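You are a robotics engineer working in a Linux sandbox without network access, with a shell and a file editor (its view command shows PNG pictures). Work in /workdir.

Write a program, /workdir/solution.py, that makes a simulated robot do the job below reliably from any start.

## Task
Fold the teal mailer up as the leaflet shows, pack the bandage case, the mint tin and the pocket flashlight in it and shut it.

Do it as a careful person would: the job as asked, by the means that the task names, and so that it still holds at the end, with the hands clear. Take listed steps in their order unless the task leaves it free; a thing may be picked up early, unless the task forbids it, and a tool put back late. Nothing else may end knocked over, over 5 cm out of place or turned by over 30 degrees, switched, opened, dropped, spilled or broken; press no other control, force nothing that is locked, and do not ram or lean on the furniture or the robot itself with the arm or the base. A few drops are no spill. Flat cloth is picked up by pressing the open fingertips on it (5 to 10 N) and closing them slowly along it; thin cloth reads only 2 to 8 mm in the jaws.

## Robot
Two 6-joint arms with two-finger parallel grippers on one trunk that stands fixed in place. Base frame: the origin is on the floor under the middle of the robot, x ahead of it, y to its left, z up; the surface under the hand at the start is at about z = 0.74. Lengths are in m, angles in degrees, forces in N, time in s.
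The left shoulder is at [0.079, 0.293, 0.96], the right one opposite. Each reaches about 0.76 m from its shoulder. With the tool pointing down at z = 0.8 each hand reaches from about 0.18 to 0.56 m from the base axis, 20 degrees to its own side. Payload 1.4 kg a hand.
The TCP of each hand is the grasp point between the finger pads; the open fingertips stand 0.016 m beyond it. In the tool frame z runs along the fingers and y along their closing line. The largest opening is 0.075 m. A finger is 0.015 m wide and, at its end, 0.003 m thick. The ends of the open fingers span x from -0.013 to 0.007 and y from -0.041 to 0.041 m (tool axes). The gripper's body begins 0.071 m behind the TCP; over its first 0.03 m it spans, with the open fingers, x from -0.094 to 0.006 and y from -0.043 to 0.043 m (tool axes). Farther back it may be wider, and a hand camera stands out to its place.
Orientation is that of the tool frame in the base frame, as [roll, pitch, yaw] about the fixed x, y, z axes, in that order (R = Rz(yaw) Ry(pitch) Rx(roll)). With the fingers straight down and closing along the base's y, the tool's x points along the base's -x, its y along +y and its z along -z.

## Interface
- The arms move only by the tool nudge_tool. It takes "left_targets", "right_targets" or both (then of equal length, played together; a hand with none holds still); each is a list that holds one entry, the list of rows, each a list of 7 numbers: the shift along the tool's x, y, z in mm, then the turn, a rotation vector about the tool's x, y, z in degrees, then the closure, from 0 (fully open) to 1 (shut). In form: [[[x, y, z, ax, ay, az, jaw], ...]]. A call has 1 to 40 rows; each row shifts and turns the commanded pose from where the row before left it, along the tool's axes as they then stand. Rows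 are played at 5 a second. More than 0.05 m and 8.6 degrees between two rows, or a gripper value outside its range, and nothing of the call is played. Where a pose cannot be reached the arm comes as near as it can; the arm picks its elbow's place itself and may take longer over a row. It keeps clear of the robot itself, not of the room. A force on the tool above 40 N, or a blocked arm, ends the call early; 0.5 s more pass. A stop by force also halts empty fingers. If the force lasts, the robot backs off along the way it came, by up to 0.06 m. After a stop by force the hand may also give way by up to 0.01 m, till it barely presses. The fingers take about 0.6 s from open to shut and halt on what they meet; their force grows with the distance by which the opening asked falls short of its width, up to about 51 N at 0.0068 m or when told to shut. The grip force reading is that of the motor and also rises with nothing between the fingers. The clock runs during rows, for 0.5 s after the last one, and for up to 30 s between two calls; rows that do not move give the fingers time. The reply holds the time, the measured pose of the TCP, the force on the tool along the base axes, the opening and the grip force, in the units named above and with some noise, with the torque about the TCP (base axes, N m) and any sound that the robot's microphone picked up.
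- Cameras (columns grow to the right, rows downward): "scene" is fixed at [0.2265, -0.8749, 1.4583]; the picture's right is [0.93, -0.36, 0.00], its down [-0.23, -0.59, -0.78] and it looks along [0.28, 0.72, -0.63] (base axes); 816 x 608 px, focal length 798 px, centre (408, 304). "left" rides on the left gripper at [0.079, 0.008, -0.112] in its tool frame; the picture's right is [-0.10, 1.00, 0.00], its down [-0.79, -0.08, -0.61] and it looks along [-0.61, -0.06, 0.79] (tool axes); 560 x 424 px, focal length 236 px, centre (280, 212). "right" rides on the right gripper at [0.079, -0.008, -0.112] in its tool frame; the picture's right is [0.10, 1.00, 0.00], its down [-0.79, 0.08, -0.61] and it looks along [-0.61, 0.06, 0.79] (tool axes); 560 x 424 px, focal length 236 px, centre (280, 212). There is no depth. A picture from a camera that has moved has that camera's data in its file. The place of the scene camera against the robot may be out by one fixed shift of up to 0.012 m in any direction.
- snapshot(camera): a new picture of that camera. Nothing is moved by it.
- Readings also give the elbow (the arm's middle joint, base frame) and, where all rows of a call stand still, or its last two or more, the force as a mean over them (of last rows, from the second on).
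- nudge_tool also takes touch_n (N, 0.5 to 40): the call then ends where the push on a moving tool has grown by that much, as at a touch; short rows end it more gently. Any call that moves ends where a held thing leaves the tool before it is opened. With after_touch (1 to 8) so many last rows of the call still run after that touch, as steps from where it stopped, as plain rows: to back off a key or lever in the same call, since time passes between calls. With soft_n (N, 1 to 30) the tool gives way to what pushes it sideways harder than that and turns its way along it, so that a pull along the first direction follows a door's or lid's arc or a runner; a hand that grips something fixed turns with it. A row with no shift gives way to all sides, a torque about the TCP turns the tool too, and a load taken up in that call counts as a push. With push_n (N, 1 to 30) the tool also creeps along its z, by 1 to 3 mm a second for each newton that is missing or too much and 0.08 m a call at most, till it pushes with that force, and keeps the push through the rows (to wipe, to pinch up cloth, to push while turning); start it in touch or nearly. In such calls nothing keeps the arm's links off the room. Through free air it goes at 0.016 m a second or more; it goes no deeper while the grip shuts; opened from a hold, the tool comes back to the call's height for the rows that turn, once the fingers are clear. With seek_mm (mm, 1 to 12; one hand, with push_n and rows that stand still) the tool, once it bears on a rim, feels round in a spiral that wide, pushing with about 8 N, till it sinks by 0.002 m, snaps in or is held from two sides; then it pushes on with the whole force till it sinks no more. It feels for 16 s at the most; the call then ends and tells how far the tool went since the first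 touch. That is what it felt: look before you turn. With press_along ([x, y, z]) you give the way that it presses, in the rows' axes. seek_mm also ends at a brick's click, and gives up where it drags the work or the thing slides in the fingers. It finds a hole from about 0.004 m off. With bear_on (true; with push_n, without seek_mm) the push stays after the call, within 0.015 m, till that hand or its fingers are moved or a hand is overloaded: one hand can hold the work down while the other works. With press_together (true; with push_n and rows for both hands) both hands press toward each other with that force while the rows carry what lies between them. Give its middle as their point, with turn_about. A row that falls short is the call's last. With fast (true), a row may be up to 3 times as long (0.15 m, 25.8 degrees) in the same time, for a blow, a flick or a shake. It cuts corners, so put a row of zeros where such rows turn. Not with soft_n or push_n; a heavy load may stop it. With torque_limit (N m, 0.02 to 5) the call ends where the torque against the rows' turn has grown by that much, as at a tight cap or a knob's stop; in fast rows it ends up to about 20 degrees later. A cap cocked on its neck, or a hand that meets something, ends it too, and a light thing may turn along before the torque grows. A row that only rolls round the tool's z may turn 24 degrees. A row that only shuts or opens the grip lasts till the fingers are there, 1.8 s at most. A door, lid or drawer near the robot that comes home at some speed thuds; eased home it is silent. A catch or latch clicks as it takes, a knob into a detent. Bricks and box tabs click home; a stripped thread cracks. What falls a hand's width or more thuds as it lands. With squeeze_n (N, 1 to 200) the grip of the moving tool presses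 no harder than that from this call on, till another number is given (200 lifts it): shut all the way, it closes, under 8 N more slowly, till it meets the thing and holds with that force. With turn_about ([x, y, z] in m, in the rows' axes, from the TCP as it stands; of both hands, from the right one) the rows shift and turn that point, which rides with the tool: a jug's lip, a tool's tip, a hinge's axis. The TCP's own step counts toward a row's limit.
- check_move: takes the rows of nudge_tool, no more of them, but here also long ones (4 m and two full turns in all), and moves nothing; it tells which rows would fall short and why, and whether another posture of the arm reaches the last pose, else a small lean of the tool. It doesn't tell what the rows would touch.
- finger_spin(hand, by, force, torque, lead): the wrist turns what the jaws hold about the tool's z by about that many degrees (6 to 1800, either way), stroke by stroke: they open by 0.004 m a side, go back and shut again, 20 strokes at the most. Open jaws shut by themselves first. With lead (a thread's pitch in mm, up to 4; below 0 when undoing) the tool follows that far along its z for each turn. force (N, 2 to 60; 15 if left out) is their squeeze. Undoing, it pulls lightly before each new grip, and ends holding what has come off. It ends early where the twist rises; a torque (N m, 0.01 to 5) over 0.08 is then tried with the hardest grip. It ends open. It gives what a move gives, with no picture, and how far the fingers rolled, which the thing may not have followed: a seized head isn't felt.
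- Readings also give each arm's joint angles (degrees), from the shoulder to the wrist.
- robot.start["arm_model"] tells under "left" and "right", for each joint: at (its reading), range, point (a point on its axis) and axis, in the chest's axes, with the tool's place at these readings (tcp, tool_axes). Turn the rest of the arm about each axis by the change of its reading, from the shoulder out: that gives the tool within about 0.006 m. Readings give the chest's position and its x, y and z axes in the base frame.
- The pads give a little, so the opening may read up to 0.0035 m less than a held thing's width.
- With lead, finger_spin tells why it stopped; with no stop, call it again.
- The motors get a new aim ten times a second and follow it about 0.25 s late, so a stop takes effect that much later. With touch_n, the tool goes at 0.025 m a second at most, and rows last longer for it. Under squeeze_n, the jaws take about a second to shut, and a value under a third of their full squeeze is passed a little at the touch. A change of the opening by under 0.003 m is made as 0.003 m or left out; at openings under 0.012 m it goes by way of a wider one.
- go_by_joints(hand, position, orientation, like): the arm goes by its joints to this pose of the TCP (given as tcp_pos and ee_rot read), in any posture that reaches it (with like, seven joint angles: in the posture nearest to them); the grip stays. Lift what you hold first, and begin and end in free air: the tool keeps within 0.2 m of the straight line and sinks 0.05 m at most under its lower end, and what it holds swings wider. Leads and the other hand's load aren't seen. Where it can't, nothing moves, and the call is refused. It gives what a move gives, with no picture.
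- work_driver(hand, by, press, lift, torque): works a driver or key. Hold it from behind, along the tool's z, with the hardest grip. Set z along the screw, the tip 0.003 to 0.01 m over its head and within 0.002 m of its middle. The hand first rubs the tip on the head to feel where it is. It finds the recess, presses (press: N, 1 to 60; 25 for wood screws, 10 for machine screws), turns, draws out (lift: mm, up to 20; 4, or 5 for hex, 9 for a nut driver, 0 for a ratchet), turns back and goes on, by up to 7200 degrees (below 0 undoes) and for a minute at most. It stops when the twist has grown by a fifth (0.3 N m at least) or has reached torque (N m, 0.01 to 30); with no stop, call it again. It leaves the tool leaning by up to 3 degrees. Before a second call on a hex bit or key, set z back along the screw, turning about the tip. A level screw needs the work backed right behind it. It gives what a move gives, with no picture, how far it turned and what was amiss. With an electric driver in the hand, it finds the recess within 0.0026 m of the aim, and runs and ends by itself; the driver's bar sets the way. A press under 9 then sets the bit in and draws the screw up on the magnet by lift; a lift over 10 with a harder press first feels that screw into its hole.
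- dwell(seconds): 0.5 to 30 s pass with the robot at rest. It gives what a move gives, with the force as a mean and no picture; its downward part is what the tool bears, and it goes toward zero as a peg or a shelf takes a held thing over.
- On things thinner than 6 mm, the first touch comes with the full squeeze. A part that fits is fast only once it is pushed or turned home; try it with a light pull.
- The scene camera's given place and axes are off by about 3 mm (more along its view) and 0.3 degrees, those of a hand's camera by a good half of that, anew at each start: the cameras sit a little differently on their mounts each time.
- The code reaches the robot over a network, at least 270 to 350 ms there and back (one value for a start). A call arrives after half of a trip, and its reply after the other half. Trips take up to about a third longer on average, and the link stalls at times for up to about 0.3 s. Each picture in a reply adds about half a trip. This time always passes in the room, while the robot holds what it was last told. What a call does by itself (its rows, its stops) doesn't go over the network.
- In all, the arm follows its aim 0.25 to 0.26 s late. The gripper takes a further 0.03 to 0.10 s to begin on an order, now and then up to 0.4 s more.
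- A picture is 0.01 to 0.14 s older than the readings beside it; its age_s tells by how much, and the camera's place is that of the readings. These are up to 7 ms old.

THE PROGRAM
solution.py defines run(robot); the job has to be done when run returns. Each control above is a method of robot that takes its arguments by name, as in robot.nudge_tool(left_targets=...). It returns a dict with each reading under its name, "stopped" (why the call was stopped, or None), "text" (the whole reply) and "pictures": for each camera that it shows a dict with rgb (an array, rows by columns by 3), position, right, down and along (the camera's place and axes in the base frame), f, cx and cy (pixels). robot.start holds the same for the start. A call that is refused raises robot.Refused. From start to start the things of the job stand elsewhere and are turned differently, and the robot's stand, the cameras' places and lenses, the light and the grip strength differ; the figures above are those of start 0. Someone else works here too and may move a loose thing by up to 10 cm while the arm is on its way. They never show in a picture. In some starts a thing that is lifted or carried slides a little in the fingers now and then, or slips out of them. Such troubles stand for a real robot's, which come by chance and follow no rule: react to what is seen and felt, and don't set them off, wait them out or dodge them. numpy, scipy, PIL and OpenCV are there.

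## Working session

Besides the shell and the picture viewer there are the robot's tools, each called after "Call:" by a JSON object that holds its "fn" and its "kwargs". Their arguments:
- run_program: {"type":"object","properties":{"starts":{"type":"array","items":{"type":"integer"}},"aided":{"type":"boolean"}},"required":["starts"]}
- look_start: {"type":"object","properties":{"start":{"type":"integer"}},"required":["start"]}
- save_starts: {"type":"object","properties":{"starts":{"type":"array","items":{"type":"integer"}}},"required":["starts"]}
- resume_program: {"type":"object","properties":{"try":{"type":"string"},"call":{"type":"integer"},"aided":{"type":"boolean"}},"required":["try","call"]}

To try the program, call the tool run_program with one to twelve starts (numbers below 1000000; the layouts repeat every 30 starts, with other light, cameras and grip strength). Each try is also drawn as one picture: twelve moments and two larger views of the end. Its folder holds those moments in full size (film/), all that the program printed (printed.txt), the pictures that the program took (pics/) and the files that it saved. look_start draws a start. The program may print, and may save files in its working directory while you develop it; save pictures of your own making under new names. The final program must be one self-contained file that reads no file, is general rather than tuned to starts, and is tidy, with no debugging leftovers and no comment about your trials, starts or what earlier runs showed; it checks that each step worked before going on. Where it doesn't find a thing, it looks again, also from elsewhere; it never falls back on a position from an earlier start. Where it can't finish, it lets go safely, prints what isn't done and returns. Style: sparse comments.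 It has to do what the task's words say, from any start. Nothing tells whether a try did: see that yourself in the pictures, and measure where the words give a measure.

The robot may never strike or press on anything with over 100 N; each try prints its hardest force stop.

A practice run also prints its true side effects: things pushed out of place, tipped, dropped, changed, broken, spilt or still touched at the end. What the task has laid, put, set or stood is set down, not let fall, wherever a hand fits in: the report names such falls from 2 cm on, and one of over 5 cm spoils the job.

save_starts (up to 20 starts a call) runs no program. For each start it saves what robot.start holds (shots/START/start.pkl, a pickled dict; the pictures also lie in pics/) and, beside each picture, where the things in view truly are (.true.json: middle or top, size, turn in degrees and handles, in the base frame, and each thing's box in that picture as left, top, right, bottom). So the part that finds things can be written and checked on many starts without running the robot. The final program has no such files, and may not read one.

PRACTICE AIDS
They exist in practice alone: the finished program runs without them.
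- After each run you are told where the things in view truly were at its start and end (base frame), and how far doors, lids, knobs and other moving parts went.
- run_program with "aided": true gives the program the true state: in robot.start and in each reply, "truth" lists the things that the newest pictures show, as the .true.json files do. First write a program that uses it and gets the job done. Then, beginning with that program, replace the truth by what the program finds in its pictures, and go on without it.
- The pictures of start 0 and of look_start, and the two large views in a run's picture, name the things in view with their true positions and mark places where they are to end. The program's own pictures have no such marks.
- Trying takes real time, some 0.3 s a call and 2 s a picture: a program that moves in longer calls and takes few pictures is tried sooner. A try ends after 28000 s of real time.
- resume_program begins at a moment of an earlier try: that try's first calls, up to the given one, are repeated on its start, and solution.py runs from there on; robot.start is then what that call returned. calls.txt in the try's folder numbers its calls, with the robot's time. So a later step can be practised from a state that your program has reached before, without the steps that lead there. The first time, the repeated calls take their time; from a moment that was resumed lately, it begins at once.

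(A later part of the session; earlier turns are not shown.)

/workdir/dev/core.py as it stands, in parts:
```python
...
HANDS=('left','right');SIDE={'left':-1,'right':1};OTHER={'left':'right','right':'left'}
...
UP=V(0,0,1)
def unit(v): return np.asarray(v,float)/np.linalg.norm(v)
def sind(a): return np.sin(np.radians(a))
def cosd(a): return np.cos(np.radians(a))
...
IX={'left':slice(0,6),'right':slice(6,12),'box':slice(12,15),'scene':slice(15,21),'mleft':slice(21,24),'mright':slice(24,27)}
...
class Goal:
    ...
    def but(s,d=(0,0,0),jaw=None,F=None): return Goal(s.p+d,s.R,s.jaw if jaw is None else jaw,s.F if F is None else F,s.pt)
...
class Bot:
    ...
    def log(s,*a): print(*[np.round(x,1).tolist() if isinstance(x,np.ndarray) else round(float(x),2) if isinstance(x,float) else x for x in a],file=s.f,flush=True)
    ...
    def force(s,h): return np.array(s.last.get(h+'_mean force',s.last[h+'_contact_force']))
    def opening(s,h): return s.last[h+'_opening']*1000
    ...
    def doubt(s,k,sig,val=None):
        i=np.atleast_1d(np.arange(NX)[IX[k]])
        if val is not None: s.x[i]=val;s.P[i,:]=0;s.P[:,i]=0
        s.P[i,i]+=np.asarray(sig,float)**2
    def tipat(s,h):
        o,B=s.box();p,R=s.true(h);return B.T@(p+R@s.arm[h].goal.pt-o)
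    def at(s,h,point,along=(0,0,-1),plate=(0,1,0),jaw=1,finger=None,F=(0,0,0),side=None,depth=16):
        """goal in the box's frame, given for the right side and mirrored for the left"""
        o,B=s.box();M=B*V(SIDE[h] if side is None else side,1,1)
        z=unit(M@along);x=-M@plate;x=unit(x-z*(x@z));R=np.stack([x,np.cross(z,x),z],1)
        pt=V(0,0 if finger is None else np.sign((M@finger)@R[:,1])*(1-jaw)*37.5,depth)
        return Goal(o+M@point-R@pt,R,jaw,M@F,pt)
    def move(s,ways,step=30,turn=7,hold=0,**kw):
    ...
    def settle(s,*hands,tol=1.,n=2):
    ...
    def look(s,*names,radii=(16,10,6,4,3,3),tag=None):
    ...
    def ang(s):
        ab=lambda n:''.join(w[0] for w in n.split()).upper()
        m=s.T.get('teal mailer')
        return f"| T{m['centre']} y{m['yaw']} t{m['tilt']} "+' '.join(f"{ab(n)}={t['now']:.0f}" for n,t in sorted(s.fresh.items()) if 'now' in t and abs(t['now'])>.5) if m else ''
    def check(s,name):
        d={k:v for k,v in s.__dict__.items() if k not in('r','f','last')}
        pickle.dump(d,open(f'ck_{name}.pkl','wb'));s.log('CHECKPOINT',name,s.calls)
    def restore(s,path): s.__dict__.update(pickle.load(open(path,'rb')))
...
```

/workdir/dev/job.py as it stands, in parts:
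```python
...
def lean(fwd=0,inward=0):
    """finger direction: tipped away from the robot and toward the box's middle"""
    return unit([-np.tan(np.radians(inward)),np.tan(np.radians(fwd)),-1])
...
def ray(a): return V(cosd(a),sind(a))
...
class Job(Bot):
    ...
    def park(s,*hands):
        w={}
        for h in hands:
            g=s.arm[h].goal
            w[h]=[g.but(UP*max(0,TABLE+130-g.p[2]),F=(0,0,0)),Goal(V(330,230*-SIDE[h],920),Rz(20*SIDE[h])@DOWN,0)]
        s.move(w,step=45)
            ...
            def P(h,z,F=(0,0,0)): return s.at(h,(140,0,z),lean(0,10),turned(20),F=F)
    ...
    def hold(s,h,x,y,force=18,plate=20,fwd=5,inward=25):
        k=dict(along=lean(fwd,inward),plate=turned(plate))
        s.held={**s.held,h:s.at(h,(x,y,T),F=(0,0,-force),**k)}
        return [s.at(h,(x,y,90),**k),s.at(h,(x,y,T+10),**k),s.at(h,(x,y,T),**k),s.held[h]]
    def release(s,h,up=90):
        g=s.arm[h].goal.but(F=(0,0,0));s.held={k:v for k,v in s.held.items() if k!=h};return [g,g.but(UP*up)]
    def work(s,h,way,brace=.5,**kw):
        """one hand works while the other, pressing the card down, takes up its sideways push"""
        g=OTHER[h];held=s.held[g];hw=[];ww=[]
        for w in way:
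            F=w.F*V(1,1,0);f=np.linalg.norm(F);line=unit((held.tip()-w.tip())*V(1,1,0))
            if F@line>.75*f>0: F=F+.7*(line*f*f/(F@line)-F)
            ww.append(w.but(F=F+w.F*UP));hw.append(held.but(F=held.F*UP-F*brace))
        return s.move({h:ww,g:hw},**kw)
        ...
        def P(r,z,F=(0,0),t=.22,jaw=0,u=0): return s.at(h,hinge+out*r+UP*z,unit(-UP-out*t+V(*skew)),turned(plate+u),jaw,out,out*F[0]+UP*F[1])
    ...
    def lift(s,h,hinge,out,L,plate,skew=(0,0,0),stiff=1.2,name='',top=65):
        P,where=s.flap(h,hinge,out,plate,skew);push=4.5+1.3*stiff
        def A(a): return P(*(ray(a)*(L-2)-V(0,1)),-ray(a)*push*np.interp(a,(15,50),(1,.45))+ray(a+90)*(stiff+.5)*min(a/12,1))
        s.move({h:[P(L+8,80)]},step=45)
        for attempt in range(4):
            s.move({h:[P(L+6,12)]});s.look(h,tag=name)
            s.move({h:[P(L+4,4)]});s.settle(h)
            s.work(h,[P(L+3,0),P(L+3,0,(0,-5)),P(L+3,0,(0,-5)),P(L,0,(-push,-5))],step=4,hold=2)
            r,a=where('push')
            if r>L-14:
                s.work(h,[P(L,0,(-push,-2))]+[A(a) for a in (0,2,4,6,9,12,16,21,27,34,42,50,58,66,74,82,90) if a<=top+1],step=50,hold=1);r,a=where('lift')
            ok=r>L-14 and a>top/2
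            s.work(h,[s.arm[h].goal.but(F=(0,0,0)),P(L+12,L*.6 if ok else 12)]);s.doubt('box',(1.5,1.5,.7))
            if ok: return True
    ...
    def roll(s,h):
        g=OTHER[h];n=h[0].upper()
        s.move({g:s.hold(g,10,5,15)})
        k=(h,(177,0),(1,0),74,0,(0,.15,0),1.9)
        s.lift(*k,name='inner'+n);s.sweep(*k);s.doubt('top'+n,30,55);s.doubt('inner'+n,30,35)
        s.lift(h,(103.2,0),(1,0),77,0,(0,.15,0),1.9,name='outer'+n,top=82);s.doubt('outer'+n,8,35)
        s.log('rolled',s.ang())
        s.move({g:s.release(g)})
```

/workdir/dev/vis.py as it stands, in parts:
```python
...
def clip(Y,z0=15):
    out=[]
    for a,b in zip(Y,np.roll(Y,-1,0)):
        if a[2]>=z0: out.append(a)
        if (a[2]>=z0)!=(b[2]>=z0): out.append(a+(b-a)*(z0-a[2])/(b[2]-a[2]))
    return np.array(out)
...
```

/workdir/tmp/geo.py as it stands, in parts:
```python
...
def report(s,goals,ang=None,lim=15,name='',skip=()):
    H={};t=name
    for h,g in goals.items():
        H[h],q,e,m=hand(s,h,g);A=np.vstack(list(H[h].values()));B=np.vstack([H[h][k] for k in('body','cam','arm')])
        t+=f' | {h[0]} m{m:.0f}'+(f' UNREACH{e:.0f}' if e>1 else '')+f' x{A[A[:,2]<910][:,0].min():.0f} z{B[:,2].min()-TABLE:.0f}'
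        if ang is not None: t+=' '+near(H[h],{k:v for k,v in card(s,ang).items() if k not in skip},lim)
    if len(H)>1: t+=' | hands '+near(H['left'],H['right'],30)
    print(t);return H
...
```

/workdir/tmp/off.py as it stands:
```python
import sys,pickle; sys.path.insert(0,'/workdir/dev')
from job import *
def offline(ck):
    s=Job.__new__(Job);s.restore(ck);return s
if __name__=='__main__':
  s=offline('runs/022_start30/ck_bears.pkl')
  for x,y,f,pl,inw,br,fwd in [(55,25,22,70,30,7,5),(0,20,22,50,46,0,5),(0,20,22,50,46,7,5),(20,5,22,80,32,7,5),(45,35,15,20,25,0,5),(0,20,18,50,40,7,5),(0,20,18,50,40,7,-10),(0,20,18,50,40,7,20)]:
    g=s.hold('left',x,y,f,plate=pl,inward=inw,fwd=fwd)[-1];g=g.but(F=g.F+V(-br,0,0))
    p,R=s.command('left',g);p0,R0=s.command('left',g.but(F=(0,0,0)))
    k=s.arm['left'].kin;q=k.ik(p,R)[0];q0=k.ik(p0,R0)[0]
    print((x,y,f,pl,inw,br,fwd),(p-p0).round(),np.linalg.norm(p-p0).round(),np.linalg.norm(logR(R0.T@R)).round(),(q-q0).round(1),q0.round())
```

```bash
cd /workdir; cat > tmp/t1.py <<'E'
from geo import *
s=offline('runs/029_start30/ck_rolled.pkl')
A=dict(front=71,fearR=89,fearL=89,bearR=94,bearL=94,outerR=40,topR=80,innerR=14)
def E(a,fwd,inw=0,jaw=1):
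    dy,z=41,40;return s.at('left',(97,61.5+dy*cosd(a)-z*sind(a),T/2+dy*sind(a)+z*cosd(a)),lean(fwd,inw),(0,1,0),jaw)
for a,f in((0,5),(45,25),(92,40),(92,45),(92,35)):
  for hk in [(10,0,20,-50,0,25),(10,0,20,130,5,30),(10,-5,20,90,5,35),(0,-5,20,90,10,35)]:
    H=report(s,{'left':E(a,f),'right':s.hold('right',*hk)[-1]},{**A,'back':a},name=str((a,f,hk)),skip=('base','bearL'))
E
python tmp/t1.py
```

```text
(0, 5, (10, 0, 20, -50, 0, 25)) | l m6 UNREACH4 x418 z127  | r m42 x342 z40 body/innerR 0, body/bearR 1, f+/bearR 3, f-/bearR 3, body/outerR 9, body/fearR 11, body/topR 11, f-/outerR 15 | hands 
(0, 5, (10, 0, 20, 130, 5, 30)) | l m6 UNREACH4 x418 z127  | r m25 x308 z59 cam/innerR 1, body/fearR 9, body/front 12, f+/front 13 | hands 
(0, 5, (10, -5, 20, 90, 5, 35)) | l m6 UNREACH4 x418 z127  | r m62 x364 z46 cam/innerR 1, cam/topR 1, cam/outerR 3 | hands 
(0, 5, (0, -5, 20, 90, 10, 35)) | l m6 UNREACH4 x418 z127  | r m64 x352 z45 cam/innerR 0, cam/topR 1, cam/outerR 2 | hands 
(45, 25, (10, 0, 20, -50, 0, 25)) | l m61 x335 z130  | r m42 x342 z40 f-/bearR 0, body/innerR 0, f+/bearR 1, body/bearR 1, body/outerR 9, body/fearR 11, body/topR 11, f-/outerR 15 | hands 
(45, 25, (10, 0, 20, 130, 5, 30)) | l m61 x335 z130  | r m25 x308 z59 cam/innerR 1, body/fearR 9, body/front 12, f+/front 13 | hands 
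(45, 25, (10, -5, 20, 90, 5, 35)) | l m61 x335 z130  | r m62 x364 z46 cam/innerR 1, cam/topR 1, cam/outerR 3 | hands 
(45, 25, (0, -5, 20, 90, 10, 35)) | l m61 x335 z130  | r m64 x352 z45 cam/innerR 0, cam/topR 1, cam/outerR 2 | hands body/body 26
(92, 40, (10, 0, 20, -50, 0, 25)) | l m55 x275 z72 f-/lid 8, f+/wingL 8, f-/wingL 8, f+/fearL 10, f-/fearL 10, f+/lid 10 | r m42 x342 z40 body/bearR 0, body/innerR 0, f-/bearR 1, arm/tuck 1, f+/back 1, f-/back 1, arm/wingR 1, body/wingR 1, f+/bearR 1, body/lid 1, body/back 1, arm/lid 2, f+/lid 8, body/outerR 9, body/fearR 11, body/topR 11, f-/outerR 15 | hands 
(92, 40, (10, 0, 20, 130, 5, 30)) | l m55 x275 z72 f-/lid 8, f+/wingL 8, f-/wingL 8, f+/fearL 10, f-/fearL 10, f+/lid 10 | r m25 x308 z59 cam/innerR 1, cam/wingR 1, body/fearR 9, body/front 12, f+/front 13 | hands body/body 22, body/f- 30
(92, 40, (10, -5, 20, 90, 5, 35)) | l m55 x275 z72 f-/lid 8, f+/wingL 8, f-/wingL 8, f+/fearL 10, f-/fearL 10, f+/lid 10 | r m62 x364 z46 cam/innerR 1, cam/topR 1, cam/outerR 3 | hands body/f+ 26, body/f- 28
(92, 40, (0, -5, 20, 90, 10, 35)) | l m55 x275 z72 f-/lid 8, f+/wingL 8, f-/wingL 8, f+/fearL 10, f-/fearL 10, f+/lid 10 | r m64 x352 z45 cam/innerR 0, cam/topR 1, cam/outerR 2 | hands body/f+ 16, body/f- 17, body/body 26
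(92, 45, (10, 0, 20, -50, 0, 25)) | l m50 x271 z59 f+/fearL 6, f-/fearL 6 | r m42 x342 z40 body/bearR 0, body/innerR 0, f-/bearR 1, arm/tuck 1, f+/back 1, f-/back 1, arm/wingR 1, body/wingR 1, f+/bearR 1, body/lid 1, body/back 1, arm/lid 2, f+/lid 8, body/outerR 9, body/fearR 11, body/topR 11, f-/outerR 15 | hands 
(92, 45, (10, 0, 20, 130, 5, 30)) | l m50 x271 z59 f+/fearL 6, f-/fearL 6 | r m25 x308 z59 cam/innerR 1, cam/wingR 1, body/fearR 9, body/front 12, f+/front 13 | hands body/body 22, body/f- 27
(92, 45, (10, -5, 20, 90, 5, 35)) | l m50 x271 z59 f+/fearL 6, f-/fearL 6 | r m62 x364 z46 cam/innerR 1, cam/topR 1, cam/outerR 3 | hands body/f+ 26, body/f- 29
(92, 45, (0, -5, 20, 90, 10, 35)) | l m50 x271 z59 f+/fearL 6, f-/fearL 6 | r m64 x352 z45 cam/innerR 0, cam/topR 1, cam/outerR 2 | hands body/f+ 16, body/f- 17, body/body 26
(92, 35, (10, 0, 20, -50, 0, 25)) | l m60 x280 z86 f+/wingL 1, f-/wingL 1, f-/lid 1, f+/lid 5, body/wingL 9, body/lid 9, f+/fearL 14, f-/fearL 14 | r m42 x342 z40 body/bearR 0, body/innerR 0, f-/bearR 1, arm/tuck 1, f+/back 1, f-/back 1, arm/wingR 1, body/wingR 1, f+/bearR 1, body/lid 1, body/back 1, arm/lid 2, f+/lid 8, body/outerR 9, body/fearR 11, body/topR 11, f-/outerR 15 | hands 
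(92, 35, (10, 0, 20, 130, 5, 30)) | l m60 x280 z86 f+/wingL 1, f-/wingL 1, f-/lid 1, f+/lid 5, body/wingL 9, body/lid 9, f+/fearL 14, f-/fearL 14 | r m25 x308 z59 cam/innerR 1, cam/wingR 1, body/fearR 9, body/front 12, f+/front 13 | hands body/body 22
(92, 35, (10, -5, 20, 90, 5, 35)) | l m60 x280 z86 f+/wingL 1, f-/wingL 1, f-/lid 1, f+/lid 5, body/wingL 9, body/lid 9, f+/fearL 14, f-/fearL 14 | r m62 x364 z46 cam/innerR 1, cam/topR 1, cam/outerR 3 | hands body/f+ 26, body/f- 28
(92, 35, (0, -5, 20, 90, 10, 35)) | l m60 x280 z86 f+/wingL 1, f-/wingL 1, f-/lid 1, f+/lid 5, body/wingL 9, body/lid 9, f+/fearL 14, f-/fearL 14 | r m64 x352 z45 cam/innerR 0, cam/topR 1, cam/outerR 2 | hands body/f+ 17, body/f- 17, body/body 26
```

```bash
cd /workdir; python - <<'E'
t=open('dev/job.py').read()
t=t.replace("k=(h,(177,0),(1,0),74,0,(0,.15,0),1.9)","k=(h,(177,10),(1,0),74,0,(0,.22,0),1.9)")
t=t.replace("P(L+12,L*.6 if ok else 12)]);","P(L*cosd(a*.45)+10,L*sind(a*.45)+12) if ok else P(L+12,12)]+[P(L*cosd(a*.45)+10,L+70)]*(top>70));")
t+='''    def back(s,debug=False):
        h,g='left','right'
        def E(a,fwd,jaw=1,up=0,F=(0,0,0)):
            dy,z=41,42+up;return s.at(h,(97,61.5+dy*cosd(a)-z*sind(a),T/2+dy*sind(a)+z*cosd(a)),lean(fwd),(0,1,0),jaw,F=F)
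        def A(a):
            u=np.clip((a-45)/35,0,1);return E(a,15+25*min(1,a/50),F=V(0,-sind(a+46),cosd(a+46))*4.5*min(1,a/12)*(1-u)-UP*12*u)
        s.move({g:s.hold(g,20,-5,21,90,5,28),h:[E(0,15,.55,90),E(0,15,.55,50)]},step=40);s.look(h,tag='back')
        s.move({h:[E(0,15,.55,30),E(0,15,.55)]});s.settle(h);s.move({h:[E(0,15)]},hold=2,squeeze_n=12);s.log('pinch',s.tipat(h),s.opening(h),s.last[h+'_gripper_force'],s.ang())
        w=[A(a) for a in range(0,94,7)]
        for u in ([x] for x in w) if debug else [w]:
            s.work(h,u,hold=1);s.log('  up',s.tipat(h),s.opening(h),s.force(h),s.ang())
        s.held={**s.held,h:w[-1]};s.doubt('back',4,91);s.doubt('box',(3,3,2))
        s.move({g:s.release(g,130)});s.log('  held',s.tipat(h),s.ang())
    def close(s,h,debug=False):
        n=h[0].upper()
        def W(a,r,gap,tilt,jaw,f=0,down=0):
            e,t=ray(a),ray(a+90);x,z=V(103.2,T/2)+e*r-t*(gap+T/2)
            return s.at(h,(x,-2,z),(-sind(tilt)*cosd(36),sind(36),-cosd(tilt)*cosd(36)),(0,1,0),jaw,(1,0,0),V(t[0],0,t[1])*f-UP*down)
        a=s.x[IX['outer'+n]]
        s.move({h:[W(a,140,-30,35,.2)]},step=45);s.look(h,tag='close');a=s.x[IX['outer'+n]]
        s.move({h:[W(a,110,8,45,.2),W(a,56,8,45,.2)]},step=20);s.log('  behind',s.tipat(h),s.ang())
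        w=[W(b,56,0,45,.2,2.5) for b in np.linspace(a,90,5)]+[W(90,56,0,25,.2,2.5,1),W(90,52,0,8,.22,1.5,3),W(90,40,0,3,.38,1,3),W(90,30,0,0,.6,0,3),W(90,28,0,0,.8,0,2)]
        for u in ([x] for x in w) if debug else [w]:
            s.work(h,u,step=12,hold=1);s.log('  in',s.tipat(h),s.opening(h),s.ang())
        s.move({h:[W(90,28,-5,0,1)]},hold=3,squeeze_n=35);s.log('  pinch',s.tipat(h),s.opening(h),s.last[h+'_gripper_force'],s.ang(),s.last['text'][-200:])
        s.move({h:[W(90,28,8,0,.65),W(90,110,8,0,.65)]});s.log('  free',s.ang())
        for k in('outer','top','inner'): s.doubt(k+n,2,90)
'''
open('dev/job.py','w').write(t)
E
cat > solution.py <<'E'
import sys; sys.path.insert(0,'/workdir/dev')
from job import *
def run(robot):
    s=Job(robot);s.restore('/workdir/runs/028_start30/ck_ears.pkl')
    s.roll('right');s.check('rolled');s.back(True);s.check('back');s.close('right',True);s.check('closed')
    s.move({'left':[s.arm['left'].goal.but(F=(0,0,0)),s.arm['left'].goal.but(F=(0,0,0),jaw=.7),s.arm['left'].goal.but((-40,0,80),F=(0,0,0),jaw=.7)]})
    s.park(*HANDS);s.look('scene',*HANDS,tag='end');s.log(s.ang());s.check('end')
E
```

```text
(no output)
```

Call:
{"fn": "resume_program", "kwargs": {"try": "028_start30", "call": 64, "aided": true}}

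```text
start 30: the program ran to its end; ended at 259 s after 62 calls; force stops 0; side effects: none; picture: runs/030_start30/film.png
truly, at the start (base frame, m): teal mailer middle [0.404, -0.029, 0.741], turned -96.0 degrees; bandage case middle [0.353, 0.296, 0.748], turned 60.0 degrees; teal mailer inside top [0.408, -0.029, 0.743], turned -96.0 degrees; mint tin middle [0.558, 0.266, 0.748], turned 144.0 degrees; pocket flashlight middle [0.424, -0.342, 0.748], turned -22.0 degrees; teal mailer left front ear middle [0.323, 0.108, 0.741], turned to -0.0 degrees (shut 90.0, open 0.0); teal mailer right front ear middle [0.295, -0.145, 0.741], turned to -0.0 degrees (shut 90.0, open 0.0); teal mailer front wall middle [0.308, -0.018, 0.741], turned to 0.0 degrees (shut 90.0, open 0.0); teal mailer right outer wall middle [0.389, -0.167, 0.741], turned to 0.0 degrees (shut 90.0, open 0.0); teal mailer left outer wall middle [0.42, 0.109, 0.741], turned to 0.0 degrees (shut 90.0, open 0.0); teal mailer left wall top middle [0.424, 0.148, 0.741], turned to 0.0 degrees (shut 90.0, open 0.0); teal mailer right wall top middle [0.385, -0.206, 0.741], turned to 0.0 degrees (shut 90.0, open 0.0); teal mailer left inner wall middle [0.428, 0.186, 0.741], turned to 0.0 degrees (shut 90.0, open 0.0); teal mailer right inner wall middle [0.38, -0.244, 0.741], turned to 0.0 degrees (shut 90.0, open 0.0); teal mailer right back ear middle [0.485, -0.166, 0.741], turned to 0.0 degrees (shut 90.0, open 0.0); teal mailer back wall middle [0.501, -0.04, 0.741], turned to -0.0 degrees (shut 90.0, open 0.0)
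truly, at the end (base frame, m): teal mailer middle [0.385, -0.008, 0.752], turned -89.0 degrees; bandage case middle [0.349, 0.297, 0.748], turned 54.0 degrees; teal mailer inside top [0.389, -0.008, 0.753], turned -89.0 degrees; mint tin middle [0.558, 0.266, 0.748], turned 144.0 degrees; pocket flashlight middle [0.424, -0.342, 0.748], turned -22.0 degrees; teal mailer right inner wall middle [0.399, -0.145, 0.824], turned to 12.4 degrees (shut 90.0, open 0.0); teal mailer right wall top middle [0.394, -0.168, 0.795], turned to 81.8 degrees (shut 90.0, open 0.0); teal mailer right front ear middle [0.34, -0.109, 0.803], turned to 89.2 degrees (shut 90.0, open 0.0); teal mailer left front ear middle [0.338, 0.092, 0.803], turned to 87.8 degrees (shut 90.0, open 0.0); teal mailer left inner wall middle [0.382, 0.208, 0.752], turned to -0.1 degrees (shut 90.0, open 0.0); teal mailer right outer wall middle [0.39, -0.141, 0.772], turned to 34.8 degrees (shut 90.0, open 0.0); teal mailer left wall top middle [0.383, 0.169, 0.752], turned to -0.1 degrees (shut 90.0, open 0.0); teal mailer left outer wall middle [0.383, 0.131, 0.752], turned to 0.1 degrees (shut 90.0, open 0.0); teal mailer front wall middle [0.313, -0.009, 0.795], turned to 60.9 degrees (shut 90.0, open 0.0); teal mailer left back ear middle [0.478, 0.093, 0.77], turned to 90.1 degrees (shut 90.0, open 0.0); teal mailer back wall middle [0.481, -0.007, 0.742], turned to 10.5 degrees (shut 90.0, open 0.0)
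truly, parts that move: teal mailer left front ear turns from 90 (shut) to 0 (open) degrees: -0 at the start, -0 to 87.9 on the way, 87.8 at the end; teal mailer right front ear turns from 90 (shut) to 0 (open) degrees: -0 at the start, -0 to 154.8 on the way, 89.2 at the end; teal mailer front wall turns from 90 (shut) to 0 (open) degrees: 0 at the start, 0 to 71.5 on the way, 60.9 at the end; teal mailer right outer wall turns from 90 (shut) to 0 (open) degrees: 0 at the start, 0 to 86 on the way, 34.8 at the end; teal mailer left outer wall turns from 90 (shut) to 0 (open) degrees: 0 at the start, 0 to 0.1 on the way, 0.1 at the end; teal mailer left wall top turns from 90 (shut) to 0 (open) degrees: 0 at the start, -0.1 to 0.1 on the way, -0.1 at the end; teal mailer right wall top turns from 90 (shut) to 0 (open) degrees: 0 at the start, 0 to 151.8 on the way, 81.8 at the end; teal mailer left inner wall turns from 90 (shut) to 0 (open) degrees: 0 at the start, -0.1 to 0 on the way, -0.1 at the end
```

```bash
cd /workdir; d=$(ls -d runs/*|tail -1); cat $d/log.txt | cut -c1-250 | sed 's/LBE=9[45] //;s/LFE=88 //;s/RBE=94 //;s/RFE=89 //;s/, 0.74[12]\]/]/'
```

```text
look innerR [(123, 201)] med 0.24 box [424.3, -5.2, -92.1] front=73 fearR=90 bearR=91 fearL=90 bearL=89
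   push r,a [72.5, -0.6] | T[0.415, -0.006] y-92.0 t0 FW=71 RFE=89
   lift r,a [74.9, 66.6] | T[0.415, -0.006] y-92.0 t0 FW=71 RIW=31 RWT=37
   flat r,a [36.1, 161.5] | T[0.415, -0.006] y-92.0 t0 FW=71 RFE=94 RIW=10 RWT=152
   free r,a [100.3, 78.4] | T[0.415, -0.006] y-92.0 t0 FW=71 RIW=12 ROW=4 RWT=81
look outerR [(117, 228)] med 0.26 box [424.4, -4.7, -92.2] front=73 fearR=90 bearR=91 topR=80 innerR=16 fearL=90 bearL=89
   push r,a [71.1, -1.2] | T[0.415, -0.006] y-92.0 t0 FW=70 RFE=93 RIW=12 ROW=4 RWT=82
   lift r,a [68.2, 84.5] | T[0.415, -0.006] y-92.0 t0 FW=67 RFE=90 RIW=10 ROW=86 RWT=58
rolled | T[0.415, -0.006] y-92.0 t0 FW=67 RFE=87 RIW=11 ROW=41 RWT=65
CHECKPOINT rolled 85
look back [(146, 172)] med 0.27 box [425.7, -5.5, -92.2] front=73 fearR=90 bearR=94 outerR=35 topR=81 innerR=16 fearL=90 bearL=89
pinch [-99.3, 100.1, 39.3] 2.7 12.9 | T[0.415, -0.006] y-92.0 t0 FW=67 LBE=91 RFE=87 RIW=12 ROW=36 RWT=77
  up [-99.3, 100.1, 39.3] 2.7 [-2.3, 1.4, 0.5] | T[0.415, -0.006] y-92.0 t0 FW=67 LBE=91 RFE=87 RIW=12 ROW=36 RWT=77
  up [-98.5, 96.1, 41.9] 2.7 [5.8, -1.0, -2.2] | T[0.415, -0.006] y-92.0 t0 BW=4 FW=67 LBE=91 RFE=87 RIW=12 ROW=36 RWT=77
  up [-98.9, 90.9, 44.0] 2.7 [8.5, -0.8, -3.4] | T[0.415, -0.006] y-92.0 t0 BW=8 FW=67 LBE=91 RFE=87 RIW=12 ROW=36 RWT=77
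  up [-100.3, 85.4, 45.7] 2.7 [6.9, -1.4, -4.3] | T[0.414, -0.006] y-91.0 t0 BW=12 FW=67 LBE=91 RFE=87 RIW=12 ROW=36 RWT=77
  up [-103.7, 77.1, 47.3] 2.7 [8.0, -1.0, -3.4] | T[0.412, -0.004] y-90.0 t0 BW=16 FW=67 LBE=92 RFE=87 RIW=12 ROW=36 RWT=77
  up [-105.5, 70.8, 48.0] 2.7 [8.9, 0.1, -4.3] | T[0.41, -0.003] y-89.0 t0 BW=19 FW=67 LBE=91 RFE=87 RIW=12 ROW=36 RWT=77
  up [-106.8, 64.5, 49.3] 2.7 [9.6, -0.4, -3.6] | T[0.409, -0.003] y-88.0 t0 BW=23 FW=67 LBE=91 RFE=87 RIW=12 ROW=36 RWT=77
  up [-108.9, 57.3, 49.9] 3.0 [8.4, -0.4, -1.5] | T[0.407, -0.002] y-87.0 t0 BW=27 FW=67 LBE=91 RFE=87 RIW=12 ROW=36 RWT=77
  up [-109.6, 54.5, 49.6] 2.7 [9.1, 0.7, -1.3] | T[0.406, -0.002] y-87.0 t0 BW=28 FW=67 LBE=91 RFE=87 RIW=12 ROW=36 RWT=77
  up [-110.6, 50.7, 49.5] 2.7 [8.7, 1.6, 0.3] | T[0.406, -0.002] y-87.0 t0 BW=30 FW=67 LBE=90 RFE=87 RIW=12 ROW=36 RWT=77
  up [-111.5, 48.0, 49.4] 2.7 [8.9, 0.1, 1.4] | T[0.406, -0.002] y-86.0 t0 BW=32 FW=67 LBE=90 RFE=87 RIW=12 ROW=36 RWT=77
  up [-111.6, 47.1, 49.4] 2.7 [9.6, 0.6, 4.2] | T[0.406, -0.002] y-86.0 t0 BW=33 FW=67 LBE=90 RFE=87 RIW=12 ROW=36 RWT=77
  up [-111.2, 44.9, 48.9] 2.7 [7.9, -0.3, 5.9] | T[0.406, -0.002] y-86.0 t0 BW=35 FW=67 LBE=90 RFE=87 RIW=12 ROW=36 RWT=77
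  up [-110.7, 44.1, 48.9] 2.7 [8.6, 1.3, 7.3] | T[0.406, -0.002] y-86.0 t0 BW=36 FW=67 LBE=91 RFE=87 RIW=12 ROW=36 RWT=77
EXTRA right hand out of reach, approached as far as the arm can row 9 (row 9: the arm would meet the other arm; short by 0.02 m and 0.0 degrees)
STOP None
  held [-106.7, 37.8, 48.8] | T[0.396, -0.004] y-88.0 t0 BW=35 FW=67 LBE=91 RFE=87 RIW=12 ROW=36 RWT=77
CHECKPOINT back 106
look close [(22, 137)] med 0.22 box [425.7, -6.4, -88.8] front=73 back=91 fearR=90 bearR=94 outerR=28 topR=81 innerR=15 fearL=90 bearL=89
  behind [163.2, 3.0, 23.1] | T[0.394, -0.004] y-88.0 t0 BW=35 LBE=91 RFE=87 RIW=15 ROW=9 RWT=128
  in [150.6, 6.5, 38.5] 59.9 | T[0.394, -0.004] y-88.0 t0 BW=35 LBE=91 RFE=95 RIW=14 ROW=19 RWT=124
  in [136.6, 7.1, 55.3] 59.9 | T[0.394, -0.004] y-88.0 t0 BW=35 LBE=91 RFE=100 RIW=14 ROW=29 RWT=112
  in [122.0, 7.8, 67.6] 59.9 | T[0.393, -0.005] y-88.0 t0 BW=35 LBE=91 RFE=103 RIW=14 ROW=35 RWT=105
  in [108.4, 6.9, 73.2] 59.9 | T[0.392, -0.005] y-88.0 t0 BW=34 LBE=91 RFE=109 RIW=14 ROW=42 RWT=103
  in [92.5, 8.2, 78.2] 59.9 | T[0.392, -0.005] y-88.0 t0 BW=34 FW=68 LBE=91 RFE=113 RIW=14 ROW=45 RWT=102
  in [85.7, 9.4, 78.4] 59.7 | T[0.392, -0.005] y-88.0 t0 BW=34 FW=69 LBE=91 RFE=120 RIW=14 ROW=48 RWT=102
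  in [80.7, 9.0, 75.4] 59.7 | T[0.392, -0.005] y-88.0 t0 BW=34 FW=71 LBE=91 RBE=95 RFE=131 RIW=14 ROW=52 RWT=103
  in [67.8, 9.4, 68.9] 46.2 | T[0.392, -0.005] y-88.0 t0 BW=34 FW=72 LBE=91 RBE=107 RFE=149 RIW=15 ROW=63 RWT=102
  in [60.3, 11.3, 59.7] 28.9 | T[0.392, -0.007] y-87.0 t0 BW=34 FW=65 LBE=90 RBE=119 RFE=151 RIW=17 ROW=71 RWT=102
  in [70.2, 18.5, 58.0] 14.9 | T[0.392, -0.007] y-87.0 t0 BW=34 FW=64 LBE=90 RBE=128 RFE=155 RIW=17 ROW=77 RWT=105
  pinch [72.2, 21.1, 59.4] 0.0 0.2 | T[0.392, -0.007] y-87.0 t0 BW=34 FW=63 LBE=90 RBE=126 RFE=152 RIW=16 ROW=73 RWT=106  [0.1679, -0.2239, 1.199]
right joints allow a turn about the tool's z of: [90.0, -150.0]
chest position: [-0.0001, -0.0, 0.9599]
chest axes: [[1.0, 0.0, 0.0001], [0.0, 1.0, 0.0], [-0.0001, 0.0, 1.0]]
  free | T[0.389, -0.007] y-88.0 t0 BW=33 LBE=90 RBE=95 RFE=90 RIW=13 ROW=36 RWT=83
CHECKPOINT closed 121
look end [(5, 304), (20, 285), (13, 277)] med 0.49 box [425.2, -8.1, -89.0] front=73 back=92 fearR=90 bearR=94 outerR=90 topR=90 innerR=90 fearL=90 bearL=89
| T[0.385, -0.008, 0.752] y-89.0 t9 BW=10 FW=61 LBE=90 RIW=12 ROW=35 RWT=82
CHECKPOINT end 126
```

```bash
cd /workdir
python - <<'E'
t=open('dev/job.py').read()
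a=t.index("    def back(s,debug");b=t.index("    def close(s,h")
t=t[:a]+'''    def eargrip(s,B,gam,ear,jaw=1,out=0,down=0,at=None):
        v,n,X=V(0,cosd(B),sind(B)),V(0,-sind(B),cosd(B)),V(1,0,0);u=X*cosd(ear)+n*sind(ear);d=u*cosd(gam)-v*sind(gam)
        at=ear if at is None else at
        return s.at('left',V(99.8,61.5,T/2)+v*32+(X*cosd(at)+n*sind(at))*41+d*out,-d,v,jaw,F=(0,0,-down))
    def back(s,debug=False):
        h='left';E=s.eargrip
        for stroke in range(4):
            B=s.x[IX['back']];gam=max(4-B*1.4,-48);top=min(93,62-gam)
            s.move({h:[E(B,gam,78,.55,90,at=90),E(B,gam,78,.55,55,at=90)]},step=40);s.look(h,tag='back');B=s.x[IX['back']];ear=s.x[IX['bearL']]
            s.move({h:[E(B,gam,78,.55,30,at=ear),E(B,gam,78,.55,at=ear)]});s.settle(h)
            s.move({h:[E(B,gam,78,at=ear)]},hold=1);s.log('pinch',s.tipat(h),s.opening(h),s.ang())
            w=[E(b,gam,78-8*u,down=4+6*u*(top>90)) for b,u in zip(np.linspace(B,top,9),np.linspace(0,1,9))]
            for u in ([x] for x in w) if debug else [w]:
                s.move({h:u},hold=1);s.log('  up',s.tipat(h),s.opening(h),s.force(h),s.ang())
            s.doubt('box',(3,3,2))
            if top>90: break
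            rest=.58*(top-12)
            s.move({h:[E(b,gam,e) for b,e in zip(np.linspace(top,rest,4),(70,78,90,98))]+[E(rest,gam,98,.55),E(rest,gam,92,.55,50)]});s.doubt('back',6,rest);s.doubt('bearL',3,92);s.log('  free',s.ang())
        s.held={**s.held,h:w[-1]};s.doubt('back',3,91);s.doubt('bearL',3,70);s.gam=gam
'''+t[b:]
t=t.replace("s.lift(h,(103.2,0),(1,0),77,0,(0,.15,0)","s.lift(h,(103.2,12),(1,0),77,0,(0,.2,0)")
open('dev/job.py','w').write(t)
E
cat > tmp/t1.py <<'E'
from geo import *
s=offline('runs/030_start30/ck_rolled.pkl')
A=dict(front=71,fearR=89,fearL=89,bearR=94,outerR=40,topR=80,innerR=14)
for B,gam,e,at,jaw,out in((0,4,78,92,.55,0),(0,4,78,92,.55,55),(30,4,74,74,1,0),(58,4,70,70,1,0),(27,-34,78,92,.55,0),(27,-34,78,92,.55,55),(27,-34,78,92,.55,90),(60,-34,74,74,1,0),(93,-34,70,70,1,0),(93,-34,80,80,1,0),(93,-48,80,80,1,0)):
    H=report(s,{'left':s.eargrip(B,gam,e,jaw,out,at=at)},{**A,'back':B,'bearL':at},name=str((B,gam,e,out)),skip=('bearL',))
E
python tmp/t1.py
```

```text
(0, 4, 78, 0) | l m25 x413 z118 
(0, 4, 78, 55) | l m17 x507 z171 
(30, 4, 74, 0) | l m65 x333 z91 
(58, 4, 70, 0) | l m28 x281 z12 body/fearL 14
(27, -34, 78, 0) | l m-7 UNREACH13 x491 z119 
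(27, -34, 78, 55) | l m-12 UNREACH25 x499 z173 
(27, -34, 78, 90) | l m-15 UNREACH35 x503 z207 
(60, -34, 74, 0) | l m70 x320 z112 
(93, -34, 70, 0) | l m32 x262 z10 body/fearL 1, f-/fearL 11, body/front 12
(93, -34, 80, 0) | l m34 x261 z10 f-/fearL 0, body/fearL 2, f+/fearL 12, body/front 13
(93, -48, 80, 0) | l m45 x272 z49 f-/fearL 2, body/fearL 12, f+/fearL 13, f+/wingL 13
```

```bash
cd /workdir; cat > tmp/t1.py <<'E'
from geo import *
s=offline('runs/030_start30/ck_rolled.pkl')
k=s.arm['left'].kin
for inw in (0,12,25):
  for z in (45,100):
    o=[]
    for x in (400,420,440,460,480,500,520):
        q=k.at.copy();best=None
        for f in range(30,-40,-2):
            al=unit([np.tan(np.radians(f)),-np.tan(np.radians(inw)),-1]);xx=unit(-V(1,0,0)+al*al[0]);R=np.stack([xx,np.cross(al,xx),al],1)
            q,e=k.ik(V(x,97,740+z)-al*16,R,q,clip=False)
            if e>1 or min((q-k.lim[:,0]).min(),(k.lim[:,1]-q).min())<5: break
            best=f
        o.append((x,best))
    print(inw,z,o)
E
python tmp/t1.py
```

```text
0 45 [(400, -18), (420, -16), (440, -12), (460, -8), (480, -4), (500, 0), (520, 4)]
0 100 [(400, -14), (420, -10), (440, -6), (460, -4), (480, 0), (500, 4), (520, 8)]
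12 45 [(400, -24), (420, -20), (440, -16), (460, -12), (480, -8), (500, -4), (520, 0)]
12 100 [(400, -20), (420, -16), (440, -12), (460, -8), (480, -6), (500, -2), (520, 2)]
25 45 [(400, -28), (420, -26), (440, -22), (460, -18), (480, -14), (500, -10), (520, -4)]
25 100 [(400, -24), (420, -20), (440, -18), (460, -14), (480, -10), (500, -6), (520, -2)]
```

```bash
cd /workdir; python - <<'E'
t=open('dev/job.py').read()
a=t.index("    def eargrip(s");b=t.index("    def close(s,h")
t=t[:a]+'''    def eargrip(s,B,tilt,ear,jaw=1,out=0,F=(0,0,0),at=None):
        v,n,X=V(0,cosd(B),sind(B)),V(0,-sind(B),cosd(B)),V(1,0,0);u=X*cosd(ear)+n*sind(ear);d=u*cosd(tilt-B)-v*sind(tilt-B)
        at=ear if at is None else at
        return s.at('left',V(99.8,61.5,T/2)+v*45+(X*cosd(at)+n*sind(at))*43+d*out,-d,v,jaw,F=F)
    def back(s,debug=False):
        h='left';E=s.eargrip
        for stroke in range(4):
            B=s.x[IX['back']];t0=max(6-B/5,0);top=93 if B>15 else 48
            s.move({h:[E(B,t0+8,78,.55,80,at=90),E(B,t0,78,.55,45,at=90)]},step=40);s.look(h,tag='back');B=s.x[IX['back']];ear=s.x[IX['bearL']]
            s.move({h:[E(B,t0,78,.55,25,at=ear),E(B,t0,78,.55,at=ear)]});s.settle(h)
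            s.move({h:[E(B,t0,78,at=ear)]},hold=1,squeeze_n=11);s.log('pinch',s.tipat(h),s.opening(h),s.ang())
            w=[]
            for b in np.linspace(B,top,12):
                u=np.clip((b-50)/18,0,1);w.append(E(b,min(t0+b-B,54-12*max(b-60,0)/33),80,F=(0,-3.5*u*min(1,(93-b)/15),-3-11*u)))
            for u in ([x] for x in w) if debug else [w]:
                s.move({h:u},hold=1);s.log('  up',s.tipat(h),s.opening(h),s.force(h),s.ang())
            s.doubt('box',(3,3,2))
            if top>90: break
            rest=.58*(top-12)
            s.move({h:[E(b,t0+b-B,e) for b,e in zip(np.linspace(top,rest,4),(80,84,90,98))]+[E(rest,t0+rest-B,98,.55),E(rest,t0+rest-B,92,.55,45)]});s.doubt('back',6,rest);s.doubt('bearL',3,92);s.log('  free',s.ang())
        s.held={**s.held,h:w[-1]};s.doubt('back',3,91);s.doubt('bearL',3,80);s.doubt('box',(8,6,3))
'''+t[b:]
open('dev/job.py','w').write(t)
E
cat > solution.py <<'E'
import sys; sys.path.insert(0,'/workdir/dev')
from job import *
def run(robot):
    s=Job(robot);s.restore('/workdir/runs/030_start30/ck_rolled.pkl')
    s.park('right');s.back(True);s.look('scene',*HANDS,tag='end');s.log(s.ang());s.check('back')
E
```

```text
(no output)
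```

Call:
{"fn": "resume_program", "kwargs": {"try": "030_start30", "call": 85, "aided": true}}

```text
start 30: the program ran to its end; ended at 256 s after 41 calls; force stops 0; side effects: welcome box left front ear is still touched; welcome box left back ear is still touched; picture: runs/031_start30/film.png
truly, at the start (base frame, m): teal mailer middle [0.404, -0.029, 0.741], turned -96.0 degrees; bandage case middle [0.353, 0.296, 0.748], turned 60.0 degrees; teal mailer inside top [0.408, -0.029, 0.743], turned -96.0 degrees; mint tin middle [0.558, 0.266, 0.748], turned 144.0 degrees; pocket flashlight middle [0.424, -0.342, 0.748], turned -22.0 degrees; teal mailer left front ear middle [0.323, 0.108, 0.741], turned to -0.0 degrees (shut 90.0, open 0.0); teal mailer right front ear middle [0.295, -0.145, 0.741], turned to -0.0 degrees (shut 90.0, open 0.0); teal mailer front wall middle [0.308, -0.018, 0.741], turned to 0.0 degrees (shut 90.0, open 0.0); teal mailer right outer wall middle [0.389, -0.167, 0.741], turned to 0.0 degrees (shut 90.0, open 0.0); teal mailer left outer wall middle [0.42, 0.109, 0.741], turned to 0.0 degrees (shut 90.0, open 0.0); teal mailer left wall top middle [0.424, 0.148, 0.741], turned to 0.0 degrees (shut 90.0, open 0.0); teal mailer right wall top middle [0.385, -0.206, 0.741], turned to 0.0 degrees (shut 90.0, open 0.0); teal mailer left inner wall middle [0.428, 0.186, 0.741], turned to 0.0 degrees (shut 90.0, open 0.0); teal mailer right inner wall middle [0.38, -0.244, 0.741], turned to 0.0 degrees (shut 90.0, open 0.0); teal mailer right back ear middle [0.485, -0.166, 0.741], turned to 0.0 degrees (shut 90.0, open 0.0); teal mailer back wall middle [0.501, -0.04, 0.741], turned to -0.0 degrees (shut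 90.0, open 0.0)
truly, at the end (base frame, m): teal mailer middle [0.312, 0.027, 0.742], turned -102.0 degrees; bandage case middle [0.333, 0.322, 0.748], turned 25.0 degrees; teal mailer inside top [0.316, 0.026, 0.743], turned -102.0 degrees; mint tin middle [0.558, 0.266, 0.748], turned 144.0 degrees; pocket flashlight middle [0.424, -0.342, 0.748], turned -22.0 degrees; teal mailer left back ear middle [0.427, 0.104, 0.769], turned to 91.0 degrees (shut 90.0, open 0.0); teal mailer left outer wall middle [0.341, 0.163, 0.742], turned to 0.0 degrees (shut 90.0, open 0.0); teal mailer back wall middle [0.407, 0.006, 0.741], turned to -0.0 degrees (shut 90.0, open 0.0); teal mailer left lid wing middle [0.526, 0.102, 0.742], turned to 0.5 degrees (shut 90.0, open 0.0); teal mailer left wall top middle [0.35, 0.201, 0.742], turned to 0.4 degrees (shut 90.0, open 0.0); teal mailer left front ear middle [0.284, 0.133, 0.784], turned to 94.3 degrees (shut 90.0, open 0.0); teal mailer left inner wall middle [0.358, 0.238, 0.742], turned to 0.4 degrees (shut 90.0, open 0.0); teal mailer right inner wall middle [0.282, -0.117, 0.821], turned to 11.5 degrees (shut 90.0, open 0.0); teal mailer lid middle [0.501, -0.014, 0.742], turned to 0.1 degrees (shut 90.0, open 0.0); teal mailer right wall top middle [0.279, -0.131, 0.785], turned to 66.1 degrees (shut 90.0, open 0.0); teal mailer front wall middle [0.239, 0.042, 0.774], turned to 66.8 degrees (shut 90.0, open 0.0)
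truly, parts that move: teal mailer left front ear turns from 90 (shut) to 0 (open) degrees: -0 at the start, -0 to 94.3 on the way, 94.3 at the end; teal mailer right front ear turns from 90 (shut) to 0 (open) degrees: -0 at the start, -0 to 94.1 on the way, 86.8 at the end; teal mailer front wall turns from 90 (shut) to 0 (open) degrees: 0 at the start, 0 to 71.2 on the way, 66.8 at the end; teal mailer right outer wall turns from 90 (shut) to 0 (open) degrees: 0 at the start, 0 to 86 on the way, 35.3 at the end; teal mailer left outer wall turns from 90 (shut) to 0 (open) degrees: 0 at the start, 0 to 0.2 on the way, 0 at the end; teal mailer left wall top turns from 90 (shut) to 0 (open) degrees: 0 at the start, 0 to 0.5 on the way, 0.4 at the end; teal mailer right wall top turns from 90 (shut) to 0 (open) degrees: 0 at the start, 0 to 151.8 on the way, 66.1 at the end; teal mailer left inner wall turns from 90 (shut) to 0 (open) degrees: 0 at the start, 0 to 0.5 on the way, 0.4 at the end
```

```bash
cd /workdir; cat > tmp/lg <<'E'
#!/bin/bash
d=$(ls -d /workdir/runs/*|tail -1); cat $d/log.txt | cut -c1-250 | sed 's/LBE=9[45] //;s/LFE=8[89] //;s/RBE=9[45] //;s/RFE=8[789] //;s/, 0.74[12]\]/]/;s/ t0 / /' | sed "$1"
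E
chmod +x tmp/lg; tmp/lg 's/RIW=12 ROW=36 RWT=77//'
```

```text
look back [(159, 188)] med 0.31 box [425.4, -5.2, -92.2] front=73 fearR=90 bearR=95 outerR=44 topR=81 innerR=16 fearL=90 bearL=89
pinch [-100.9, 102.6, 35.7] 2.7 | T[0.416, -0.01] y-92.0 LBE=78 RIW=11 ROW=40 RWT=65
  up [-108.5, 104.2, 38.5] 2.7 [-0.2, 0.2, -0.2] | T[0.417, -0.002, 0.743] y-92.0 t1 FW=67 LBE=80 RIW=11 RWT=65
  up [-109.3, 100.5, 41.6] 2.7 [-2.3, 2.2, -0.2] | T[0.41, 0.001] y-91.0 BW=2 FW=67 LBE=81 RIW=11 RWT=65
  up [-110.1, 92.1, 36.6] 2.7 [2.2, -1.6, -0.2] | T[0.41, 0.0] y-92.0 BW=4 FW=67 LBE=81 RIW=11 RWT=65
  up [-110.0, 85.5, 38.0] 2.7 [5.4, -1.5, -0.6] | T[0.404, 0.001] y-92.0 BW=7 FW=67 LBE=82 RIW=11 RWT=65
  up [-109.2, 79.6, 39.2] 2.7 [3.3, -1.0, 0.0] | T[0.397, 0.001] y-93.0 t1 BW=8 LBE=82 RIW=11 RWT=65
  up [-110.4, 73.3, 40.3] 2.7 [3.3, -1.1, -0.3] | T[0.39, 0.003, 0.743] y-93.0 t1 BW=8 LBE=82 RIW=11 RWT=65
  up [-110.3, 67.9, 41.1] 2.7 [3.2, -0.2, 0.2] | T[0.383, 0.005, 0.743] y-94.0 t1 BW=8 LBE=82 RIW=11 RWT=65
  up [-110.7, 62.5, 42.0] 2.7 [2.3, -1.2, 0.5] | T[0.375, 0.007, 0.743] y-95.0 t2 BW=8 LBE=82 RIW=11 ROW=39 RWT=65
  up [-110.4, 57.1, 41.9] 2.7 [3.7, -0.2, -0.3] | T[0.367, 0.01, 0.743] y-96.0 t2 BW=8 LBE=83 RIW=11 ROW=39 RWT=65
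  up [-111.4, 53.0, 42.6] 2.7 [2.3, -1.5, 0.5] | T[0.362, 0.011, 0.743] y-96.0 t2 BW=8 LBE=83 RIW=11 ROW=39 RWT=65
  up [-112.6, 47.3, 41.8] 2.7 [2.3, -1.3, 0.0] | T[0.353, 0.015, 0.743] y-97.0 t1 BW=8 LBE=84 RIW=11 ROW=39 RWT=65
  up [-113.0, 42.9, 41.3] 2.7 [1.4, -1.0, 0.7] | T[0.348, 0.017, 0.743] y-98.0 t1 BW=8 FW=67 LBE=84 RIW=11 ROW=39 RWT=65
  free | T[0.401, -0.022] y-88.0 LBE=93 RIW=12 ROW=37 RWT=66
LIMIT left 0.7 [18.8, 76.4, 12.4, 91.0, 78.8, 12.8] [516.7, 99.9, 841.6]
look back [(9, 179)] med 1.07 box [425.4, -5.4, -92.4] front=73 back=23 fearR=90 bearR=95 outerR=44 topR=81 innerR=16 fearL=90 bearL=92
pinch [-98.4, 82.7, 55.2] 2.4 | T[0.386, -0.009] y-97.0 LBE=79 RIW=12 RWT=66
  up [-106.2, 83.9, 53.0] 2.4 [-0.5, 0.1, 1.7] | T[0.388, -0.004] y-96.0 LBE=80 RIW=12 RWT=66
  up [-101.9, 93.9, 71.3] 2.7 [-2.5, 0.8, 2.4] | T[0.384, -0.002] y-95.0 BW=2 LBE=78 RIW=12 RWT=66
  up [-108.7, 66.9, 52.3] 2.4 [2.7, -0.8, 0.7] | T[0.375, 0.004] y-97.0 BW=1 LBE=82 RIW=12 ROW=36 RWT=66
  up [-108.0, 62.9, 53.6] 2.4 [3.4, -0.9, 2.1] | T[0.372, 0.005] y-97.0 BW=4 LBE=83 RIW=12 ROW=36 RWT=66
  up [-108.1, 56.1, 54.3] 2.4 [4.2, -2.5, 0.8] | T[0.366, 0.007] y-98.0 BW=5 LBE=84 RIW=12 ROW=36 RWT=66
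  up [-109.5, 45.1, 52.5] 2.4 [3.8, -1.4, 2.9] | T[0.353, 0.01] y-99.0 BW=4 LBE=84 RIW=12 ROW=36 RWT=66
  up [-110.6, 29.6, 47.9] 2.7 [4.5, -0.7, 6.3] | T[0.332, 0.016] y-100.0 LBE=84 RIW=12 ROW=36 RWT=66
EXTRA stopped in row 3 (left hand) the arm was blocked; the commanded pose is now the measured one
STOP stopped in row 3 (left hand): the arm was blocked; the commanded pose is now the measured one
  up [-106.8, 34.6, 51.7] 2.7 [1.0, -0.9, -0.1] | T[0.335, 0.014, 0.743] y-101.0 t1 LBE=85 RIW=12 ROW=35 RWT=66
EXTRA stopped in row 5 (left hand) the arm was blocked; the commanded pose is now the measured one
STOP stopped in row 5 (left hand): the arm was blocked; the commanded pose is now the measured one
  up [-109.9, 14.7, 41.5] 2.7 [0.4, -0.6, 0.1] | T[0.318, 0.022] y-102.0 t1 FW=67 LBE=87 RIW=12 RWT=66
EXTRA stopped in row 5 (left hand) the arm was blocked; the commanded pose is now the measured one
STOP stopped in row 5 (left hand): the arm was blocked; the commanded pose is now the measured one
  up [-109.9, 13.7, 41.7] 2.7 [1.0, -0.5, -0.7] | T[0.318, 0.023] y-102.0 t1 FW=67 LBE=88 RIW=12 RWT=66
EXTRA stopped in row 5 (left hand) the arm was blocked; the commanded pose is now the measured one
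STOP stopped in row 5 (left hand): the arm was blocked; the commanded pose is now the measured one
  up [-109.6, 13.0, 41.2] 2.7 [0.0, -0.2, -0.5] | T[0.318, 0.023] y-102.0 t1 FW=67 LBE=89 LFE=92 RIW=12 RWT=66
  up [-114.1, 4.4, 32.6] 2.7 [0.8, 1.0, 11.4] | T[0.312, 0.027] y-102.0 FW=67 LBE=91 LFE=94 RIW=12 RWT=66
look end [(10, 355), (4, 180), (9, 271)] med 0.58 box [433.2, -4.0, -92.5] front=73 back=90 fearR=90 bearR=95 outerR=43 topR=81 innerR=16 fearL=90 bearL=80
| T[0.312, 0.027] y-102.0 FW=67 LBE=91 LFE=94 RIW=12 RWT=66
CHECKPOINT back 126
```

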